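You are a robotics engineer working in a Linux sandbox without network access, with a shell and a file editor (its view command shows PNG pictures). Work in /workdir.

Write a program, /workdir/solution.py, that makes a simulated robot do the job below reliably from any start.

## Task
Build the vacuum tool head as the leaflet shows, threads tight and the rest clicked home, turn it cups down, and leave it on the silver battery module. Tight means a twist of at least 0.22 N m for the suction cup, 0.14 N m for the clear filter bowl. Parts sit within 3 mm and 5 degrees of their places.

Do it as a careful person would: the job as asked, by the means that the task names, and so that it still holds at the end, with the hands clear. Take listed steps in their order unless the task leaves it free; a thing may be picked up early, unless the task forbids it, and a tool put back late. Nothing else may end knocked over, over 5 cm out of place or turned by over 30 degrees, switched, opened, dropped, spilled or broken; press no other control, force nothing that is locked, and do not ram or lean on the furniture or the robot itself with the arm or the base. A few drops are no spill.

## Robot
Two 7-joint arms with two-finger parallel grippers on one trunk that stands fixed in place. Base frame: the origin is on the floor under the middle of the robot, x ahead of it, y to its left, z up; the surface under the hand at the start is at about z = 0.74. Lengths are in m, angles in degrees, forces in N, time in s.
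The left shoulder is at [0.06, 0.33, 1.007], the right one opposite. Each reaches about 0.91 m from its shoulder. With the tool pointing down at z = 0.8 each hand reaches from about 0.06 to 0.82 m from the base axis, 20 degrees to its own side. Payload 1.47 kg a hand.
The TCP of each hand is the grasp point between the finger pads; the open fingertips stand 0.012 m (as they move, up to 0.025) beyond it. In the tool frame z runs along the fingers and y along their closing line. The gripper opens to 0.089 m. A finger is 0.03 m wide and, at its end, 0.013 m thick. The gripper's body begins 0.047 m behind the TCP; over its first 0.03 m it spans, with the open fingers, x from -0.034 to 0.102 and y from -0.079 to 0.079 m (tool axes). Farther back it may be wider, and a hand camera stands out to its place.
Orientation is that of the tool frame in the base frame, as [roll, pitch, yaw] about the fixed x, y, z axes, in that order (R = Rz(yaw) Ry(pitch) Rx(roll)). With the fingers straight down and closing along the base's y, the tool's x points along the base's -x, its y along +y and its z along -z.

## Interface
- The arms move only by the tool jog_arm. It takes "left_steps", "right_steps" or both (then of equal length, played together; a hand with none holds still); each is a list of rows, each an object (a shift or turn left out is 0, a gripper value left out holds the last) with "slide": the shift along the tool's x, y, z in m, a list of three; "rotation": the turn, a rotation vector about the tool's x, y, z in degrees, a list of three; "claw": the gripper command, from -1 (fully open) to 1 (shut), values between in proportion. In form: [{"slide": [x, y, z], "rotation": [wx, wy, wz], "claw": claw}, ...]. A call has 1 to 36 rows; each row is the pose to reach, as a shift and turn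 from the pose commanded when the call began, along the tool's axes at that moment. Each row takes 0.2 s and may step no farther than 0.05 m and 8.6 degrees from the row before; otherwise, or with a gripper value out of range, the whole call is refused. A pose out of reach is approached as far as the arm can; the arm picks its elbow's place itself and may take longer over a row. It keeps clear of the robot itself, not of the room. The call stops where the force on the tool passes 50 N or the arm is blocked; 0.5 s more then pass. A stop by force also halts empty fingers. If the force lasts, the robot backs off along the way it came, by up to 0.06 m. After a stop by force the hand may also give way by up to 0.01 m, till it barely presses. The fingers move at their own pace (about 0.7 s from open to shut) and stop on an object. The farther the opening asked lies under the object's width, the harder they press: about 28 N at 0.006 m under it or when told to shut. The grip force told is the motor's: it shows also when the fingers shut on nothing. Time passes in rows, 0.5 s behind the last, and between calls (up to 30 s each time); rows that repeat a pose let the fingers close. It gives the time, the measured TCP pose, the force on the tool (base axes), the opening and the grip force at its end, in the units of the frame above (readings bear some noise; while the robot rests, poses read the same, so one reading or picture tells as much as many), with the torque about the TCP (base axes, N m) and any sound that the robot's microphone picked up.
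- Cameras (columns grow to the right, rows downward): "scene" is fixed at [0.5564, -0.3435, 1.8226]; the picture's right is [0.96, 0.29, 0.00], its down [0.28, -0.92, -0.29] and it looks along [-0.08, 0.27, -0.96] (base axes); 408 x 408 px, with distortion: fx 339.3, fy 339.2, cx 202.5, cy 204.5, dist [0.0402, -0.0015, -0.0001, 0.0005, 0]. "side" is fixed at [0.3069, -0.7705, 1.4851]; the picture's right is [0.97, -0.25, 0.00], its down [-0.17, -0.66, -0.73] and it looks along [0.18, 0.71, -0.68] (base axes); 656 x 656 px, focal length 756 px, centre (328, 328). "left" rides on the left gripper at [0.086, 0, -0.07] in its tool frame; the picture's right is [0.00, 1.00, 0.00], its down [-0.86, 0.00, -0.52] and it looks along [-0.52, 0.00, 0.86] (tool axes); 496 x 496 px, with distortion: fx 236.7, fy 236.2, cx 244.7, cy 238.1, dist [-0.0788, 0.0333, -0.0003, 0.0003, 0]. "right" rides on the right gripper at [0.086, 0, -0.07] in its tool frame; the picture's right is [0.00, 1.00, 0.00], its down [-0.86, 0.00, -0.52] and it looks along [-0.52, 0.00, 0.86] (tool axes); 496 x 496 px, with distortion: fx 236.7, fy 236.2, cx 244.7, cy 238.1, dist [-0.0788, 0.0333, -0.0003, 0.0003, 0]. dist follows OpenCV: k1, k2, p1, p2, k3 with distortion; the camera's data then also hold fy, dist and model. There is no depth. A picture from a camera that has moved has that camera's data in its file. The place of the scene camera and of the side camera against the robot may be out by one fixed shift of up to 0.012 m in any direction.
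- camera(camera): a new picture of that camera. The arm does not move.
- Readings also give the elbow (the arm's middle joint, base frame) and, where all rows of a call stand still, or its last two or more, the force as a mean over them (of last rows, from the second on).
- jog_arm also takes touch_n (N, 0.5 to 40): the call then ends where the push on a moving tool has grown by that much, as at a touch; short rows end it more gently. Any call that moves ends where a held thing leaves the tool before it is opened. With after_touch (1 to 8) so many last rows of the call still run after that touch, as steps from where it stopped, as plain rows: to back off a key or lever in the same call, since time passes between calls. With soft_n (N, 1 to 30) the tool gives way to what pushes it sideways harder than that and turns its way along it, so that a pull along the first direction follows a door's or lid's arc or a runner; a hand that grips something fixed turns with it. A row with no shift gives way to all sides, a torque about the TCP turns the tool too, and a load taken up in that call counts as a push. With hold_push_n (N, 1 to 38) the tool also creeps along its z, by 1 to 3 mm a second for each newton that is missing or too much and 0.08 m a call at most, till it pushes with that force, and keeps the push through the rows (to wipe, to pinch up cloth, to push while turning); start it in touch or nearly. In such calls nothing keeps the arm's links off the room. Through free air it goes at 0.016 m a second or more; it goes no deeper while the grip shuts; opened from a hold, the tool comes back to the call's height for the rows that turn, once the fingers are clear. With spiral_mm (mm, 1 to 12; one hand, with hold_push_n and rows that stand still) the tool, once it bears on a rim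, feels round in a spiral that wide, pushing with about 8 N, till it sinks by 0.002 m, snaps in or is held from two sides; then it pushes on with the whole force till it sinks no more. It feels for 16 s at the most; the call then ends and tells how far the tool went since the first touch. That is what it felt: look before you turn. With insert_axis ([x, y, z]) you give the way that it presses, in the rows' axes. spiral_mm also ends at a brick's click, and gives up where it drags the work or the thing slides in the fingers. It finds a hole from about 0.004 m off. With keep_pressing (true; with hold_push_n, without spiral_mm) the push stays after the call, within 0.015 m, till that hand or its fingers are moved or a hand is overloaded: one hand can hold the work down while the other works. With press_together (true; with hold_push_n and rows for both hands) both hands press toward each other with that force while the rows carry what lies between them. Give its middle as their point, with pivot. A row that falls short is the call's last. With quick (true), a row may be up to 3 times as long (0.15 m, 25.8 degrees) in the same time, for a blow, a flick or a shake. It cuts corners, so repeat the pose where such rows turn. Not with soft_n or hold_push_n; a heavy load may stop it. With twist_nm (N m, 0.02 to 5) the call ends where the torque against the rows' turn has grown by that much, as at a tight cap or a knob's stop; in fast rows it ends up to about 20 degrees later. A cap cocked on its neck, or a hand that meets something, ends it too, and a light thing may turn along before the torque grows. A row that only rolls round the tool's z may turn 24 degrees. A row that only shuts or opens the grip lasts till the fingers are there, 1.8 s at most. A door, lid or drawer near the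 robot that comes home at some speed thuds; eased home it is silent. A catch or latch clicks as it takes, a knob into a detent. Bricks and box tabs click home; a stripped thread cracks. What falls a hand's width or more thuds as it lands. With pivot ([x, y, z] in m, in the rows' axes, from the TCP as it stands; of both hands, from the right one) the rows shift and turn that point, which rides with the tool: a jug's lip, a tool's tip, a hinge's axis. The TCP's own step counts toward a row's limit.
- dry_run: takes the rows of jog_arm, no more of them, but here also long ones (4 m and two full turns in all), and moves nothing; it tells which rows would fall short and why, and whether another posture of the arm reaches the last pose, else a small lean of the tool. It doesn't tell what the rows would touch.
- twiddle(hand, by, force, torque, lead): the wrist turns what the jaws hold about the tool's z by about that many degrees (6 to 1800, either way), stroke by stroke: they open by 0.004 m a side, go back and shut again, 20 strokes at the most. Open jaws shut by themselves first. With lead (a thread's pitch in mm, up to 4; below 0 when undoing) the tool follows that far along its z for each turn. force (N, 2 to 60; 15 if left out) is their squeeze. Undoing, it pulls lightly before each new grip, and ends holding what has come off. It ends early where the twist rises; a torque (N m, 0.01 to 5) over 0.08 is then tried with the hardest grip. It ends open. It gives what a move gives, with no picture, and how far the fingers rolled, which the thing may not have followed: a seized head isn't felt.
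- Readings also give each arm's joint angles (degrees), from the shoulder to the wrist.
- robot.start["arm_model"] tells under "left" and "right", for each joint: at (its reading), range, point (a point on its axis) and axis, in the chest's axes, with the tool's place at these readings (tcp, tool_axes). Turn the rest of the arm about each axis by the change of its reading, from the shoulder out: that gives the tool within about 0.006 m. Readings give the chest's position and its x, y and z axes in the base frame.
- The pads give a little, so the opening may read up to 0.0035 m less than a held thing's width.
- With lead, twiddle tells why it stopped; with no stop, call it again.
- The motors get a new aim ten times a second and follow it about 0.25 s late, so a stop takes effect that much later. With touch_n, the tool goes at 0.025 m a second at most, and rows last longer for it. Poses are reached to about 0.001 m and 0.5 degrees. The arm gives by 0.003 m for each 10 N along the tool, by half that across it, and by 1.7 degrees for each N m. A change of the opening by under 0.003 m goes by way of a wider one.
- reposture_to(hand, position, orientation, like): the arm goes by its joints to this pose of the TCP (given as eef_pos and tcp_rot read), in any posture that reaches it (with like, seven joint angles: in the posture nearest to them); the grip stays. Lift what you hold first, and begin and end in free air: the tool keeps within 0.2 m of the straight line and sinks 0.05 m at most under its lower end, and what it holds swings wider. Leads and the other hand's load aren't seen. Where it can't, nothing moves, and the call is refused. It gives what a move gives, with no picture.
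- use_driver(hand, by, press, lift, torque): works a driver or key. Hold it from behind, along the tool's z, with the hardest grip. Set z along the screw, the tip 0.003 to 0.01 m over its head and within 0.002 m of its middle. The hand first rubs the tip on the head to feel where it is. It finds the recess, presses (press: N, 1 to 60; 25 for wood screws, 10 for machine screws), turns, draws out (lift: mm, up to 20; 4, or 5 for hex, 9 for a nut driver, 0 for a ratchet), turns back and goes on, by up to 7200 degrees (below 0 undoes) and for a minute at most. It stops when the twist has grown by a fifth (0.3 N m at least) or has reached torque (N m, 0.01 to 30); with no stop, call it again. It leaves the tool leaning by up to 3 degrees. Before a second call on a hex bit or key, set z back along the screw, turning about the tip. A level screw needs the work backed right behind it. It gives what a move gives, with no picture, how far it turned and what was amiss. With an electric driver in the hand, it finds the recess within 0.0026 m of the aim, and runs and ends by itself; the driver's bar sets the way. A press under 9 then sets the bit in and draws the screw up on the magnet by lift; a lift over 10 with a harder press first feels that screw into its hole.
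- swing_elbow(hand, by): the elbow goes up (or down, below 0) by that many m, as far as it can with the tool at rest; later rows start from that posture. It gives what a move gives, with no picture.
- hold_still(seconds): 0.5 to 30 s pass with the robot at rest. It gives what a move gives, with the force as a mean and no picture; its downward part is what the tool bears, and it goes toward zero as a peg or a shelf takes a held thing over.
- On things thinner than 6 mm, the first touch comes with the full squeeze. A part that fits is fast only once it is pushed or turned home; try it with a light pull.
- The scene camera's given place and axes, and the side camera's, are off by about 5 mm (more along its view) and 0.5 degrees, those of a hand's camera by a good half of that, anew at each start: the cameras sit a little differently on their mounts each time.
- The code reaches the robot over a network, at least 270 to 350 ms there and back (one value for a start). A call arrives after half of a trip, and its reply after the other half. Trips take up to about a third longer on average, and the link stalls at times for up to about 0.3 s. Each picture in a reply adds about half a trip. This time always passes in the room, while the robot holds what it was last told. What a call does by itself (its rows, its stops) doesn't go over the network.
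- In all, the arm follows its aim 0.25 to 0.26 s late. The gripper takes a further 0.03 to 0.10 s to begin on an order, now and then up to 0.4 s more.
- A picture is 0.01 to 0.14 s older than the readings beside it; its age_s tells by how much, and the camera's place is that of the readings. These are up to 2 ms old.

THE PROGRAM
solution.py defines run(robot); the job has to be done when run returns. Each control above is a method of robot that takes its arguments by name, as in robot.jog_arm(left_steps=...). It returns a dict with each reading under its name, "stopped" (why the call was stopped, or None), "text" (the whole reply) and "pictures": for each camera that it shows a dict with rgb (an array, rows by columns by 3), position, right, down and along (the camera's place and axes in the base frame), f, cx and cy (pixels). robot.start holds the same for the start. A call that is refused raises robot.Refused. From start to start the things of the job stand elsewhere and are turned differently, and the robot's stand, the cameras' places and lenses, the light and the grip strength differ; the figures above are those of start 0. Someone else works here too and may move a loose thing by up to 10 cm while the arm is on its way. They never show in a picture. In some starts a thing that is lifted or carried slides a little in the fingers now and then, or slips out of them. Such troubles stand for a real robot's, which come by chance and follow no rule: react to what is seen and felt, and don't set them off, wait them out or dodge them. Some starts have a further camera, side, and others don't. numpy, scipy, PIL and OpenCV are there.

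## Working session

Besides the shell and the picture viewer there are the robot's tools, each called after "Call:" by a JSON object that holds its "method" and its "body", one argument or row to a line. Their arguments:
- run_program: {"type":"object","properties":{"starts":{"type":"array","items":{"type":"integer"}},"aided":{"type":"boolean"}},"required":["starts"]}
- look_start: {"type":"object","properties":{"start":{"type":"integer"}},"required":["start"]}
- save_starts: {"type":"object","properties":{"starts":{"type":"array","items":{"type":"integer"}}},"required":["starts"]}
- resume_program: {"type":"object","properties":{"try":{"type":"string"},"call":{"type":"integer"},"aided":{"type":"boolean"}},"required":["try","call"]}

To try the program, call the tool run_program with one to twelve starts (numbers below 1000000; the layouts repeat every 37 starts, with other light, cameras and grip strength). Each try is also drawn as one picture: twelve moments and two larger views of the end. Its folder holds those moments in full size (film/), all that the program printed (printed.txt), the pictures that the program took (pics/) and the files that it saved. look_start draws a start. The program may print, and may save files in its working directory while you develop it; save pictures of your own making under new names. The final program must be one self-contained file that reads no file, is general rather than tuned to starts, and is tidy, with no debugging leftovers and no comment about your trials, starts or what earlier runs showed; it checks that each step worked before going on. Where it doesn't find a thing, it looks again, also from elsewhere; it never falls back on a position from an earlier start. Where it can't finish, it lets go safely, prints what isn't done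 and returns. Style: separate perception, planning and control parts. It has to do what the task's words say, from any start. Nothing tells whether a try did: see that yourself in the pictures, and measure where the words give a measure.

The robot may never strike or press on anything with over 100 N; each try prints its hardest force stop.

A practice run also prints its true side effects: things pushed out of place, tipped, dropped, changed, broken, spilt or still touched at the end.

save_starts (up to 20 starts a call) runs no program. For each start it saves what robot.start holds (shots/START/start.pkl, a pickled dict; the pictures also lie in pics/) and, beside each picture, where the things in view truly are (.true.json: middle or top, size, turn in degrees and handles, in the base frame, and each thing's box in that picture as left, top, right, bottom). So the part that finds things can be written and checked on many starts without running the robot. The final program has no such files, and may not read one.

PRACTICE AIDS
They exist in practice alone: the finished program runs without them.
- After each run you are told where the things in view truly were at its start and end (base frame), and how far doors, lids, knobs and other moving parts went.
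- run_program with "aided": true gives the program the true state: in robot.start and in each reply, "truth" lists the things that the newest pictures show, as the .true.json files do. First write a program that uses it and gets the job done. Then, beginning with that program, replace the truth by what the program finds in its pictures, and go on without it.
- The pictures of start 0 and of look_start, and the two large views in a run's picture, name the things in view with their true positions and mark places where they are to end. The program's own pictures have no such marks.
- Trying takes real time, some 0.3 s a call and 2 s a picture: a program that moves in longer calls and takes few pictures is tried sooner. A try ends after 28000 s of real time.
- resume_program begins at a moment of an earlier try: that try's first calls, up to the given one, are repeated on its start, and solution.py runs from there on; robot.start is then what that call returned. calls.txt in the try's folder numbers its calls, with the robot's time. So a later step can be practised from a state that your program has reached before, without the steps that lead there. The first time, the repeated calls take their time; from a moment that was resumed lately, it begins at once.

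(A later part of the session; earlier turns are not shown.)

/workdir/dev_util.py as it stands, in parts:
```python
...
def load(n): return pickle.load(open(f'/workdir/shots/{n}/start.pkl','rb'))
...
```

```bash
cd /workdir; for d in runs/01[89]* runs/02[01]*; do echo == $d; grep '#' $d/trace.txt | grep -E 'calib|TIGHT|total|thr|twid|rests|SET' | sed 's/np.int64//g' | cut -c1-260; done
```

```text
== runs/018_start1
   # calibrated right [-2.14 -2.05  1.19] [473.19 -19.16 740.  ] -93.13308466024236 0.8793280720710754
   # calibrated left [-1.91  2.36 -2.8 ] [472.77 -18.12 740.  ] -93.25948169129536 0.8940971493721008
   # rests at 27.0 of 27.0   
   # rests at 71.9 of 72.0   
   # TIGHTEN suction cup (-82, -34) left ((150), (-20)) [433.74 -98.12 767.  ] 31.794599581081894 40 285.0
   # total 1148.5341625248482 grip 27.9 0.0392 337/-102
   # thr 0.12 stop True turned 2.6 t0 -0.09 t -0.06 334/-102 
   # thr 0.16 stop True turned 4.2 t0 -0.06 t -0.05 330/-102 
   # thr 0.2 stop True turned 3.1 t0 -0.05 t -0.05 327/-102 
   # thr 0.24 stop True turned 2.5 t0 -0.02 t -0.06 325/-102 
   # thr 0.28 stop True turned 2.3 t0 -0.12 t -0.05 323/-102 
   # thr 0.33 stop True turned 2.4 t0 -0.16 t -0.05 320/-102 
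   # thr 0.4 stop True turned 3.4 t0 -0.01 t -0.04 318/-103 
   # thr 0.5 stop True turned 4.2 t0 -0.07 t -0.08 314/-103 
   # twiddle {'stopped': 'the twist at the wrist rose to the torque asked for', 'clock': 332.7, 'fingers rolled': 1.0, 'strokes': 2} 309/-103
   # rests at 31.9 of 31.6  
== runs/018_start20
   # calibrated right [-0.1   0.18 -6.16] [599.5   50.75 740.  ] -0.4848328815032254 0.906641960144043
   # calibrated left [1.79 0.19 4.41] [599.04  50.53 740.  ] -0.6787074068410245 0.937682569026947
   # rests at 27.1 of 27.0   
   # rests at 72.1 of 72.0  
   # TIGHTEN suction cup (-82, -34) right ((150), (-150)) [681.16  83.7  767.  ] -81.63219585778033 40 270.0
   # total 1142.6422347691346 grip 27.5 0.0393 274/-4
   # thr 0.12 stop True turned 2.7 t0 -0.06 t -0.03 271/-4 
   # thr 0.16 stop True turned 4.1 t0 0.01 t 0.01 267/-4 
   # thr 0.2 stop True turned 4.3 t0 0.0 t 0.01 263/-4 
   # thr 0.24 stop True turned 1.8 t0 -0.16 t -0.10 261/-4 
   # thr 0.28 stop True turned 2.4 t0 0.02 t 0.00 260/-5 
   # thr 0.33 stop True turned 2.9 t0 0.05 t 0.01 257/-5 
   # thr 0.4 stop True turned 3.6 t0 0.03 t -0.11 254/-6 
   # thr 0.5 stop True turned 4.4 t0 0.1 t -0.04 251/-7 
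   # twiddle {'stopped': 'the twist at the wrist rose to the torque asked for', 'clock': 296.4, 'fingers rolled': 1.0, 'strokes': 2} 246/-8
   # rests at 32.8 of 31.6  
== runs/018_start34
   # calibrated right [-1.12 -1.22 -3.36] [375.98  64.99 740.  ] -0.23436719331169423 0.9082492589950562
   # calibrated left [-0.94 -0.6   2.25] [375.54  65.51 740.  ] -0.2861374545018376 0.9089264273643494
   # rests at 28.6 of 27.0    
   # rests at 71.8 of 72.0  
   # TIGHTEN suction cup (-82, -34) right ((150), (-150)) [456.69  98.02 767.  ] -90.31456479648861 40 270.0
   # total 1144.2801140385018 grip 27.5 0.039 255/-1
   # thr 0.12 stop True turned 0.9 t0 -0.13 t -0.03 254/-1 
   # thr 0.16 stop True turned 2.2 t0 -0.03 t -0.04 253/-2 
   # thr 0.2 stop True turned 3.1 t0 -0.12 t -0.04 250/-2 
   # thr 0.24 stop True turned 2.7 t0 -0.02 t -0.06 248/-2 
   # thr 0.28 stop True turned 2.2 t0 0.03 t -0.03 246/-2 
   # thr 0.33 stop True turned 2.4 t0 0.11 t -0.02 243/-2 
   # thr 0.4 stop True turned 3.4 t0 0.05 t 0.03 241/-3 
   # thr 0.5 stop True turned 4.2 t0 0.02 t -0.11 238/-4 
   # twiddle {'stopped': 'the twist at the wrist rose to the torque asked for', 'clock': 305.2, 'fingers rolled': 1.0, 'strokes': 2} 233/-4
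   # rests at 33.2 of 31.6   
   # TIGHTEN clear filter bowl (-26, 0) left ((-60), (-120)) [455.36  22.9  767.  ] 131.76741428728496 55 133.04133665300122
   # total 959.8852077107011 grip 27.6 0.0327 48/-4
   # thr 0.12 stop True turned 5.4 t0 -0.08 t -0.03 42/-4 
   # thr 0.16 stop True turned 1.9 t0 -0.15 t -0.09 41/-5 
   # thr 0.2 stop True turned 4.0 t0 -0.06 t -0.05 37/-5 
   # thr 0.24 stop True turned 5.0 t0 -0.03 t 0.00 33/-6 
   # thr 0.28 stop True turned 7.5 t0 0.02 t 0.02 27/-7 
   # thr 0.33 stop True turned 0.7 t0 0.02 t 0.02 27/-7 
   # thr 0.4 stop True turned 1.4 t0 0.0 t 0.00 26/-8 
   # thr 0.5 stop True turned 1.4 t0 -0.02 t -0.03 26/-9 
   # twiddle {'stopped': 'the twist at the wrist rose to the torque asked for', 'clock': 572.2, 'fingers rolled': 1.0, 'strokes': 2} 27/-11
== runs/018_start6
   # calibrated right [-0.12 -1.15 -2.72] [567.   117.02 740.  ] -138.73137659216627 0.9085657000541687
   # calibrated left [-1.64 -0.44 -1.03] [566.23 117.06 740.  ] -138.7375793943737 0.9135086536407471
   # rests at 27.0 of 27.0   
   # rests at 71.7 of 72.0  
   # TIGHTEN suction cup (-82, -34) left ((150), (-50)) [527.05  37.68 767.  ] 38.1972343849385 25 292.5
== runs/02[01]*grep: runs/02[01]*/trace.txt: No such file or directory
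```

```bash
cd /workdir && python3 - <<'E'
import pickle,numpy as np
np.set_printoptions(precision=2,suppress=True,linewidth=200)
L=pickle.load(open('runs/017_start0/log.pkl','rb'))
def fy(r): return [t['yaw'] for t in r['truth'] if 'frame' in t['name']]
i=0;k=0
while i<len(L)-6:
    if L[i][0]=='jog_arm' and all(L[i+j][0]=='hold_still' for j in range(1,6)):
        k+=1
        if k>12:
            h='left' if 'left_steps' in L[i][1] else 'right'; o='right' if h=='left' else 'left'; r=L[i+5][2]
            print(h[0],r[h+'_tcp_rot'],np.array([L[i+j][2][h+'_wrist_torque'][2] for j in range(6)]),'o%.1f'%(r[h+'_opening']*1e3),'F',np.array(r[h+'_mean force']),'Fh',np.array(r[o+'_mean force']),np.array(r[o+'_eef_pos'])*1e3,fy(r))
        i+=6
    else: i+=1
print()
L=pickle.load(open('runs/018_start34/log.pkl','rb'))
for n,kw,r in L[-45:]:
    if kw.get('twist_nm',0)>0.1 or n=='twiddle': print(kw.get('twist_nm'),r['left_tcp_rot'],np.array(r['left_eef_pos'])*1e3,r['left_opening'],np.array(r['right_eef_pos'])*1e3,r['right_opening'],r['right_wrist_force'],fy(r),r['stopped'][:30])
print(L[-3][2]['text'][-300:])
E
grep -E '# (frame|in hand|pull|arc)' runs/018_start6/trace.txt runs/018_start1/trace.txt| cut -c5-120
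```

```text
l [-179.9, 0.1, 94.7] [0.09 0.05 0.05 0.01 0.11 0.02] o39.4 F [-0.02  0.01  0.13] Fh [-0.31  0.61  0.03] [ 435.8 -103.5  811.6] [-93.0]
l [-179.9, 0.1, 92.1] [0.13 0.05 0.06 0.05 0.04 0.08] o39.4 F [-0.08 -0.35  0.18] Fh [-0.37  0.45  0.08] [ 435.8 -103.5  811.6] [-93.0]
l [-179.9, 0.1, 89.8] [0.19 0.1  0.06 0.07 0.05 0.02] o39.4 F [-0.04 -0.17 -0.02] Fh [-0.34  0.63  0.14] [ 435.8 -103.5  811.6] [-93.0]
l [-179.9, 0.1, 87.0] [0.17 0.08 0.05 0.04 0.05 0.03] o39.4 F [ 0.62 -0.27 -0.15] Fh [-0.47  0.57  0.12] [ 435.7 -103.5  811.6] [-94.0]
l [-179.9, 0.1, 84.6] [0.23 0.08 0.06 0.07 0.09 0.07] o39.4 F [ 0.5  -0.1   0.36] Fh [-0.65  0.91  0.09] [ 435.7 -103.4  811.6] [-94.0]
l [-179.9, 0.1, 82.0] [0.27 0.21 0.11 0.1  0.1  0.08] o39.4 F [1.06 0.32 0.07] Fh [-1.19 -0.28 -0.1 ] [ 435.6 -103.7  811.6] [-93.0]
l [-179.9, 0.1, 79.6] [0.24 0.13 0.15 0.07 0.08 0.13] o39.4 F [1.22 0.03 0.22] Fh [-1.5   0.07 -0.14] [ 435.6 -103.6  811.6] [-94.0]
l [-179.9, 0.1, 77.3] [0.34 0.23 0.2  0.17 0.07 0.15] o39.4 F [0.9  0.66 0.03] Fh [-1.48 -0.3   0.28] [ 435.5 -103.7  811.6] [-94.0]
l [-179.9, 0.1, 74.6] [0.37 0.3  0.29 0.26 0.17 0.12] o39.4 F [1.97 0.56 0.07] Fh [-1.81 -0.5   0.14] [ 435.5 -103.7  811.6] [-94.0]
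l [-179.9, 0.1, 72.3] [0.46 0.34 0.32 0.19 0.17 0.15] o39.4 F [1.73 1.06 0.22] Fh [-2.12 -0.63  0.02] [ 435.5 -103.8  811.6] [-94.0]
l [-180.0, 0.1, 69.8] [0.42 0.27 0.29 0.28 0.17 0.19] o39.4 F [1.76 0.92 0.11] Fh [-2.31 -0.23 -0.09] [ 435.5 -103.7  811.5] [-94.0]
l [-180.0, 0.1, 67.5] [0.41 0.38 0.16 0.21 0.23 0.19] o38.7 F [ 1.98  1.04 -0.21] Fh [-1.87 -0.75  0.08] [ 435.6 -103.8  811.5] [-94.0]
r [-179.9, 0.1, -81.4] [ 0.12  0.07  0.04  0.03  0.04 -0.01] o39.3 F [-0.42 -0.08  0.35] Fh [0.42 0.72 1.  ] [450.4  70.3 842.1] [-95.0]
r [-179.9, 0.1, -84.0] [ 0.15  0.08  0.09  0.01 -0.02  0.04] o39.3 F [-1.08 -0.21  0.85] Fh [0.8  0.21 1.22] [450.4  70.3 842.2] [-95.0]
r [-179.9, 0.1, -86.3] [ 0.14  0.06  0.05  0.09  0.02 -0.02] o39.3 F [-0.81 -0.37  0.57] Fh [0.67 0.82 0.91] [450.3  70.4 842.2] [-95.0]
r [-179.9, 0.1, -88.8] [ 0.2   0.03  0.09  0.06  0.03 -0.02] o39.3 F [-1.07 -0.75  0.61] Fh [0.61 0.56 0.72] [450.2  70.4 842.2] [-95.0]
r [-179.9, 0.1, -91.4] [0.22 0.07 0.12 0.05 0.07 0.1 ] o39.3 F [-0.98 -0.75  0.28] Fh [ 1.03  0.91 -0.08] [450.3  70.5 842.2] [-95.0]
r [-179.9, 0.0, -93.7] [0.28 0.1  0.06 0.2  0.09 0.01] o39.3 F [-1.32 -0.91  0.17] Fh [ 0.73  0.05 -0.15] [450.2  70.4 842.2] [-95.0]
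r [-179.9, 0.0, -96.4] [0.4  0.28 0.04 0.21 0.07 0.02] o39.3 F [-1.27 -1.13  0.51] Fh [1.03 0.29 0.14] [450.2  70.4 842.2] [-95.0]
r [-179.9, 0.0, -98.7] [0.44 0.26 0.12 0.15 0.16 0.02] o39.3 F [-1.28 -1.13  0.11] Fh [ 1.29  0.6  -0.04] [450.3  70.4 842.1] [-95.0]
r [-179.9, -0.1, -101.2] [0.36 0.19 0.16 0.15 0.07 0.05] o38.6 F [-1.62 -0.88  0.07] Fh [1.56 1.19 0.1 ] [450.3  70.5 842.1] [-95.0]
r [-180.0, -0.1, -103.9] [0.31 0.11 0.21 0.01 0.1  0.01] o38.6 F [-0.96 -1.29  0.24] Fh [ 0.98  0.69 -0.14] [450.3  70.4 842.1] [-95.0]
r [180.0, -0.1, -106.3] [0.34 0.29 0.07 0.16 0.04 0.13] o38.5 F [-2.02  1.51  0.29] Fh [ 1.66 -1.58 -0.15] [450.2  70.  842.1] [-95.0]
r [179.9, -0.1, -109.0] [0.45 0.31 0.17 0.24 0.17 0.19] o37.7 F [-1.57 -0.63  0.83] Fh [ 1.15 -0.12  0.14] [450.3  70.3 842.1] [-95.0]

0.12 [180.0, -0.1, -107.9] [349.7  64.8 807.1] 0.0318 [465.8  10.7 805.4] 0.0073 [-1.5, -0.3, 0.7] [-4.0] stopped in row 5 (left hand): 
0.16 [180.0, -0.1, -109.7] [349.   65.7 807.1] 0.0318 [465.1  11.2 805.2] 0.0073 [-0.4, -0.4, 0.3] [-5.0] stopped in row 3 (left hand): 
0.2 [180.0, -0.1, -113.6] [349.3  65.8 807.2] 0.0318 [464.9  10.2 805.1] 0.0073 [-0.4, -0.4, -0.4] [-5.0] stopped in row 4 (left hand): 
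0.24 [-179.9, 0.0, -118.4] [349.9  66.9 807. ] 0.0318 [464.9   9.8 805.1] 0.0073 [0.6, 0.5, -0.9] [-6.0] stopped in row 5 (left hand): 
0.28 [-179.9, 0.0, -125.6] [350.6  67.8 807.2] 0.0318 [465.    9.3 805.2] 0.0073 [-0.5, -1.0, -0.2] [-7.0] stopped in row 7 (left hand): 
0.33 [-179.8, 0.0, -126.2] [350.9  68.3 807.2] 0.0318 [464.9   8.8 805.2] 0.0073 [0.0, -0.6, -0.2] [-7.0] stopped in row 3 (left hand): 
0.4 [-179.8, -0.1, -127.3] [351.8  70.  807.1] 0.0318 [464.8   8.3 805.3] 0.0073 [-0.3, -1.8, -0.2] [-8.0] stopped in row 3 (left hand): 
0.5 [-179.9, 0.0, -128.5] [352.5  70.8 807.1] 0.0318 [464.3   7.6 805.5] 0.0073 [0.0, -0.7, 0.9] [-10.0] stopped in row 3 (left hand): 
None [180.0, -0.1, -135.2] [353.   72.5 808. ] 0.0482 [464.3   7.8 805.5] 0.0073 [0.4, 0.6, 0.3] [-11.0] the twist at the wrist rose to
g: 0.0245
right_grip_force: 0.1
right_joint angles: [23.6, 39.5, -3.6, 98.8, 53.4, 77.7, -140.9]
right_elbow: [0.2693, -0.242, 1.2]
right joints allow a turn about the tool's z of: [320.0, -40.0]
chest position: [0.0001, -0.0001, 1.007]
chest axes: [[1.0, 0.0, 0.0], [0.0, 1.0, 0.0], [0.0, 0.0, 1.0]]
/018_start6/trace.txt:   # in hand [ 0.23  0.16 -0.68] tilt -0.3 0.98 89
/018_start6/trace.txt:   # frame [-0.23 -0.27  0.82] 0.90 678
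/018_start6/trace.txt:   # in hand [-0.78  0.26 -0.05] tilt -0.1 0.76 223
/018_start6/trace.txt:   # frame [-0.24  0.78  5.69] 0.76 579
/018_start6/trace.txt:   # arc (np.int64(150), np.int64(-150))
/018_start6/trace.txt:   # pull 3.3 after push 0.0
/018_start6/trace.txt:   # frame [ -1.48   0.6  -22.7 ] 0.22 732
/018_start6/trace.txt:   # frame [ -1.47   0.61 -22.54] 0.22 732
/018_start1/trace.txt:   # in hand [ 0.43 -0.08 -0.76] tilt -0.2 1.00 69
/018_start1/trace.txt:   # frame [-0.01  0.04  0.12] 0.92 548
/018_start1/trace.txt:   # in hand [-0.08  0.06  0.17] tilt 0.1 0.80 218
/018_start1/trace.txt:   # frame [-0.32 -0.16 -1.36] 0.95 246
/018_start1/trace.txt:   # arc (np.int64(150), np.int64(-150))
/018_start1/trace.txt:   # pull 3.2 after push -0.1
/018_start1/trace.txt:   # frame [ 0.1  -0.14  2.61] 0.32 767
/018_start1/trace.txt:   # frame [ -12.71   -3.4  -147.95] 0.90 724
/018_start1/trace.txt:   # frame [-0.06  1.21 -2.65] 0.93 505
/018_start1/trace.txt:   # in hand [ 0.46 -0.07 -0.91] tilt -0.2 0.69 183
/018_start1/trace.txt:   # frame [ -0.05   0.43 -18.89] 0.89 568
/018_start1/trace.txt:   # arc (np.int64(20), np.int64(-80))
/018_start1/trace.txt:   # pull 0.1 after push -0.2
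```

```bash
cd /workdir && ls && wc -l src/* && cat build.sh && cat devtail.py
```

```text
__pycache__
_dev.py
_e.py
build.sh
colstat.py
core.py
dev_util.py
devtail.py
e1.py
e2.py
e3.py
e4.py
e5.py
e6.py
exp_head.py
fitgeo.py
fitparts.py
geo.py
lib0.py
mk.sh
pics
prof.py
replay.py
runs
shots
solution.py
src
start0
t_pics.py
t_rep.py
t_survey.py
v
x.npy
  196 src/a_geometry.py
  102 src/b_models.py
  456 src/c_perception.py
  148 src/d_planning.py
  209 src/e_control.py
  320 src/f_job.py
 1431 total
#!/bin/bash
# build.sh [experiment file]: src -> core.py (no DEV lines); solution.py = src + experiment + dev harness
cd /workdir; cat src/[a-g]_*.py > _dev.py; grep -v '# DEV$' _dev.py > core.py; cat _dev.py $1 devtail.py > solution.py; python3 -m py_compile solution.py


# ---- development harness
import pickle as _pickle, time as _time, traceback as _tb, sys as _sys
np.set_printoptions(precision=2, suppress=True, linewidth=200)
class _Proxy:
    def __init__(s, robot):
        s._r = robot; s.start = robot.start; s.log = [('start', {}, robot.start)]; s.Refused = robot.Refused; s.out = open('trace.txt', 'w'); s.n = 0
    def __getattr__(s, name):
        def f(**kw):
            who = [fr.name for fr in _tb.extract_stack()[:-1] if fr.name not in ('call', 'play', 'follow', 'experiment', 'f', 'run', '<module>', '_run_code', '_run_module_as_main', '_main')]
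            r = getattr(s._r, name)(**kw)
            if name != 'dry_run': s.n += 1
            s.log.append((name, kw, r))
            h = kw.get('hand') or kw.get('camera') or ('left' if 'left_steps' in kw else 'right')
            txt = '%d %s %s %s %s' % (s.n, h[0], name, '>'.join(who[-3:]), {k: v for k, v in kw.items() if k not in ('hand', 'camera', 'left_steps', 'right_steps', 'position', 'orientation', 'like')} or '')
            if h + '_eef_pos' in r:
                ex = [l[:230] for l in r['text'].split('\n') if not l.startswith(('clock', 'left_', 'right_', 'chest', 'left j', 'right j', 'stops so', 'stopped in'))]
                txt += ' t=%.0f p%s r%s F%s T%s o%.1f g%.0f %s' % (r['clock'], np.array(r[h + '_eef_pos']) * 1000, r[h + '_tcp_rot'], np.round(r.get(h + '_mean force', r[h + '_wrist_force']), 1), r[h + '_wrist_torque'], r[h + '_opening'] * 1000, r[h + '_grip_force'], ' | '.join(ex) + ' ' + str(r['stopped'] or '')[:70])
            s.out.write(txt + '\n'); s.out.flush()
            return r
        return f
    def note(s, *a):
        t = '   # ' + ' '.join(str(x) for x in a); s.out.write(t + '\n'); s.out.flush()
    def dump(s):
        _pickle.dump(s.log, open('log.pkl', 'wb'))
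_main = globals().get('experiment') or run
def run(robot):
    global note
    p = _Proxy(robot); note = p.note
    try: _main(p)
    finally:
        p.dump(); print('cpu %.0f' % _time.process_time())
def tr(robot,*names,near=None):
    r=robot.log[-1][2]; out=[]
    for t in r.get('truth',[]):
        if any(n in t['name'] for n in names) and (near is None or apart(t.get('centre',t.get('top')),near)<0.13): out.append('%s %s y%s t%s %s'%(t['name'].split()[-1],t.get('centre'),t['yaw'],t.get('tilt'),t.get('foot_top_z')))
    note(*out)
```

```bash
cd /workdir && cat src/a_geometry.py src/b_models.py
```

```text
"""Builds the vacuum tool head from its loose parts and sets it, cups down, on the battery module.

Sections: geometry, what the things look like, perception, planning, control, and the job itself.
Lengths are in metres and angles in degrees; model dimensions are written in millimetres.
"""
from dataclasses import dataclass, field
from itertools import product

import cv2
import numpy as np
from scipy.spatial.transform import Rotation

MM = 1e-3
BENCH_Z = 0.74
UP = np.array([0.0, 0.0, 1.0])


class Setback(Exception):
    """A step did not work out; it can be tried again after a new look."""


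class Trouble(Exception):
    """The job cannot go on."""


# ======================================================================================
# Geometry
# ======================================================================================

def turn(axis, degrees):
    return Rotation.from_euler(axis, degrees, degrees=True).as_matrix()


def heading(vector):
    return float(np.degrees(np.arctan2(vector[1], vector[0])))


def wrap(degrees):
    return (degrees + 180.0) % 360.0 - 180.0


def unit(vectors):
    return vectors / (np.linalg.norm(vectors, axis=-1, keepdims=True) + 1e-12)


def apart(a, b):
    """Horizontal distance between two points."""
    return float(np.hypot(a[0] - b[0], a[1] - b[1]))


class Pose:
    """A rigid placement: position p and rotation matrix R."""

    def __init__(self, p=(0, 0, 0), R=None):
        self.p = np.array(p, float)
        self.R = np.eye(3) if R is None else np.array(R, float)

    def __matmul__(self, other):
        return Pose(self.R @ other.p + self.p, self.R @ other.R)

    def __call__(self, points):
        return np.asarray(points, float) @ self.R.T + self.p

    def inverse(self):
        return Pose(-self.R.T @ self.p, self.R.T)

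    def shifted(self, offset):
        return Pose(self.p + offset, self.R)

    def varied(self, change):
        """This pose shifted by change[:3] and turned about its origin by the vector change[3:] (rad)."""
        return Pose(self.p + change[:3], Rotation.from_rotvec(change[3:]).as_matrix() @ self.R)

    def change_to(self, other):
        return np.r_[other.p - self.p, Rotation.from_matrix(other.R @ self.R.T).as_rotvec()]

    @property
    def yaw(self):
        return heading(self.R[:, 0])


def tool_pose(position, yaw, tilt=0.0):
    """Fingers down, hand camera toward yaw; a tilt swings the fingers toward the camera's side."""
    return Pose(position, turn("z", yaw) @ turn("y", -tilt) @ np.diag([1.0, -1.0, -1.0]))


class Round:
    """A cylinder or cone with its axis along z. Dimensions in millimetres."""

    def __init__(self, z0, z1, r0, r1=None, at=(0, 0), colours=(), rims=(0, 1)):
        self.z0, self.z1, self.r0 = z0 * MM, z1 * MM, r0 * MM
        self.r1 = self.r0 if r1 is None else r1 * MM
        self.centre = np.array(at, float) * MM
        self.colours, self.rims = colours, rims
        self.slope = (self.r1 - self.r0) / (self.z1 - self.z0)

    def surface(self, angle, share):
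        z = share * (self.z1 - self.z0)
        radius = self.r0 + self.slope * z
        return np.c_[self.centre[0] + radius * np.cos(angle), self.centre[1] + radius * np.sin(angle), self.z0 + z]

    def corners(self):
        angle = np.tile(np.linspace(0, 2 * np.pi, 20, endpoint=False), 2)
        return self.surface(angle, np.repeat([0.0, 1.0], 20))

    def edges(self, eye, step):
        """Points on the rims and on the outline seen from eye, with the edge's direction at each."""
        points, ways = [np.zeros((0, 3))], [np.zeros((0, 3))]
        for end in self.rims:
            angle = np.linspace(0, 2 * np.pi, max(8, int(2 * np.pi * self.r1 / step)), endpoint=False)
            points.append(self.surface(angle, np.full(len(angle), float(end))))
            ways.append(np.c_[-np.sin(angle), np.cos(angle), 0 * angle])
        toward = eye[:2] - self.centre
        cosine = (self.r0 + self.slope * (eye[2] - self.z0)) / (np.hypot(*toward) + 1e-9)
        if abs(cosine) < 1:
            count = max(1, int((self.z1 - self.z0) / step))
            angle = np.radians(heading(toward)) + np.repeat([-1, 1], count) * np.arccos(cosine)
            points.append(self.surface(angle, np.tile((np.arange(count) + 0.5) / count, 2)))
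            ways.append(unit(np.c_[self.slope * np.cos(angle), self.slope * np.sin(angle), np.ones(2 * count)]))
        return np.concatenate(points), np.concatenate(ways)

    def hides(self, eye, points, margin):
        """Which sight lines from the points to the eye cross this solid, grown by the margin."""
        sight = eye - points
        rise = np.where(np.abs(sight[:, 2]) < 1e-9, 1e-9, sight[:, 2])
        ends = np.sort([(self.z0 - margin - points[:, 2]) / rise, (self.z1 + margin - points[:, 2]) / rise], axis=0)
        first, last = np.maximum(ends[0], 0), np.minimum(ends[1], 1)
        radius = self.r0 + margin + self.slope * (points[:, 2] - self.z0)
        offset = points[:, :2] - self.centre
        a = (sight[:, :2] ** 2).sum(1) - (self.slope * rise) ** 2
        b = (offset * sight[:, :2]).sum(1) - radius * self.slope * rise
        c = (offset ** 2).sum(1) - radius ** 2
        t = np.stack([first, last, np.clip(-b / np.where(a == 0, 1e-12, a), first, last)])
        return (first < last) & ((a * t * t + 2 * b * t + c).min(0) < 0)

    def distance(self, points):
        radial = np.linalg.norm(points[:, :2] - self.centre, axis=1) - max(self.r0, self.r1)
        axial = np.maximum(self.z0 - points[:, 2], points[:, 2] - self.z1)
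        return signed_length(np.c_[radial, axial])


class Block:
    """A box along the axes. Dimensions in millimetres; if outlined, its top's edges are used in fits."""

    def __init__(self, low, high, outlined=False):
        self.low, self.high = np.minimum(low, high) * MM, np.maximum(low, high) * MM
        self.outlined, self.colours = outlined, ()

    def corners(self):
        return self.filled(np.inf)

    def filled(self, step):
        axes = [np.linspace(a, b, 2 + int((b - a) / step)) for a, b in zip(self.low, self.high)]
        return np.stack(np.meshgrid(*axes), -1).reshape(-1, 3)

    def edges(self, eye, step):
        points, ways = [np.zeros((0, 3))], [np.zeros((0, 3))]
        for axis in (0, 1) if self.outlined else ():
            along = np.arange(self.low[axis] + step, self.high[axis], 1.5 * step)
            for side in (self.low, self.high):
                line = np.tile([side[0], side[1], self.high[2]], (len(along), 1))
                line[:, axis] = along
                points.append(line)
                ways.append(np.tile(np.eye(3)[axis], (len(along), 1)))
        return np.concatenate(points), np.concatenate(ways)

    def hides(self, eye, points, margin):
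        sight = eye - points
        sight = np.where(np.abs(sight) < 1e-9, 1e-9, sight)
        a, b = (self.low - margin - points) / sight, (self.high + margin - points) / sight
        return np.maximum(np.minimum(a, b).max(1), 0) < np.minimum(np.maximum(a, b).min(1), 1)

    def distance(self, points):
        return signed_length(np.maximum(self.low - points, points - self.high))


def signed_length(excess):
    return np.linalg.norm(np.maximum(excess, 0), axis=1) + np.minimum(excess.max(1), 0)


@dataclass
class Body:
    """Solids at a pose."""
    solids: list
    pose: Pose

    def hides(self, eye, points, margin):
        back = self.pose.inverse()
        eye, points = back(eye), back(points)
        return np.any([solid.hides(eye, points, margin) for solid in self.solids], axis=0)

    def distance(self, points):
        points = self.pose.inverse()(points)
        return np.min([solid.distance(points) for solid in self.solids], axis=0)


# ======================================================================================
# What the things look like
# ======================================================================================

OTHER, BENCH, BLACK, GREY, WHITE, RED, ORANGE, YELLOW, BLUE, UNSEEN = range(10)


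@dataclass(eq=False)
class Kind:
    """A kind of part, standing on z = 0 the way it goes onto the turned-over frame."""
    name: str
    colour: int         # the colour that it is found by
    solids: list
    height: float
    width: float        # where the fingers hold it
    grip: float         # height of the fingertips over its foot when it is held
    clicks: bool = False
    torque: float = 0   # the least twist of a tight thread; 0 if it is not screwed
    pitch: float = 0

    @property
    def radius(self):
        return max(max(solid.r0, solid.r1) for solid in self.solids)


FILTER = Kind("white filter", WHITE, [Round(0, 23.3, 9.2, colours=(WHITE, GREY))], 0.024, 0.018, 0.006)
BOWL = Kind("clear filter bowl", BLUE,
            [Round(0, 8, 16.8, colours=(BLUE,)), Round(8, 36.6, 16.3, colours=(BLUE,), rims=(1,))],
            0.038, 0.032, 0.014, torque=0.14, pitch=1.5 * MM)
EJECTOR = Kind("yellow ejector", YELLOW,
               [Round(0, 24.6, 9.5, colours=(YELLOW,)), Round(24.6, 34.2, 3.7)], 0.035, 0.019, 0.008, clicks=True)
SILENCER = Kind("black silencer", BLACK, [Round(0, 22.3, 8.85, colours=(BLACK,))], 0.024, 0.018, 0.006, clicks=True)
SENSOR = Kind("orange tipped sensor", ORANGE,
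              [Round(0, 22.2, 7.8, rims=(0,)), Round(22.2, 34.9, 7.8, colours=(ORANGE,))],
              0.036, 0.016, 0.016, clicks=True)
SPACER = Kind("red spacer", RED, [Round(0, 39.6, 9.8, colours=(RED,))], 0.040, 0.020, 0.016)
CUP = Kind("suction cup", BLACK,
           [Round(0, 13, 12.1, rims=(0,)), Round(13, 18, 13.7, 18.2, colours=(BLACK,), rims=(1,)),
            Round(18, 23.3, 18.2, 16.8, colours=(BLACK,), rims=()),
            Round(23.3, 35.6, 16.8, 20, colours=(BLACK,), rims=(1,))],
           0.036, 0.040, 0.014, torque=0.22, pitch=1.25 * MM)
KINDS = (CUP, BOWL, SPACER, EJECTOR, SENSOR, FILTER, SILENCER)
BARE_STUD = Kind("stud", GREY, [Round(0, 49, 3.8)], 0.049, 0.008, 0.026)

# The frame lies turned over: z = 0 is the bench and x runs from the filter's end to the ejector's.
PLATE_TOP = 27
STUDS = [(x, y) for x in (-82, 82) for y in (-34, 34)]
RINGS = [(9, -37), (9, 37)]
FRAME = ([Block((-99.5, -48.4, 20), (99.5, 48.4, 26.4), outlined=True), Block((-68, -45, 0), (68, 45, 20)),
          Round(26.4, 32.1, 11.3, at=(-26, 0)), Round(32.1, 46.5, 3.7, at=(-26, 0)), Round(26.4, 37.8, 4.8, at=(36, 0))]
         + [Round(26.4, 37, 11.3, at=at) for at in RINGS] + [Round(26.4, 74.6, 3.8, at=at) for at in STUDS])

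MODULE_HEIGHT = 0.097
MODULE = [Block((-125, -75, 0), (125, 75, 97), outlined=True), Block((-140, -75, 0), (140, 75, 94)),
          Block((-158, -92, 0), (158, 92, 30))]


@dataclass(eq=False)
class Seat:
    """A place on the frame. Heights of the part's foot, in millimetres: mouth is where it meets what
    it goes onto, home is where it ends, and a screwed part first comes to rest higher by its thread."""
    kind: Kind
    at: tuple
    mouth: float
    home: float
    thread: float = 0
    height: float = None    # where its part is now; None while the seat is empty

    def point(self, height):
        return np.array([*self.at, height]) * MM


def leaflet_seats():
    """The seats in the leaflet's order."""
    return ([Seat(FILTER, (-26, 0), 48, 34), Seat(BOWL, (-26, 0), 58, PLATE_TOP, thread=4.6),
             Seat(EJECTOR, (36, 0), 39, PLATE_TOP), Seat(SILENCER, (36, 0), 62, 53)]
            + [Seat(SENSOR, at, 38, PLATE_TOP) for at in RINGS] + [Seat(SPACER, at, 76, PLATE_TOP) for at in STUDS]
            + [Seat(CUP, at, 76, 67, thread=5) for at in STUDS])


FULL_OPENING = 0.089
FINGER_HALF_WIDTH = 0.015


def fingertip(opening):
    """How far the fingertips stand beyond the TCP; they swing on links 55 mm long."""
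    return 0.025 - 0.055 + np.sqrt(0.055 ** 2 - (opening / 2 - 0.0085) ** 2)


def gripper_solids(opening):
    """Fingers and links, then palm, wrist and camera, in the tool frame."""
    gap, tip = opening / 2 / MM, fingertip(opening) / MM
    solids = []
    for side in (-1, 1):
        solids += [Block((-15.5, side * gap, tip - 42), (15.5, side * (gap + 13), tip)),
                   Block((-15.5, side * gap, -50), (15.5, side * (gap + 27), tip - 36))]
    span = max(gap + 35, 58)
    return solids + [Block((-20, -span, -90), (20, span, -47)), Block((-36, -48, -170), (36, 48, -47)),
                     Block((-78, -25, -170), (-36, 25, -100)), Block((64, -24, -100), (110, 24, -47)),
                     Block((-48, -48, -300), (48, 48, -170))]
```

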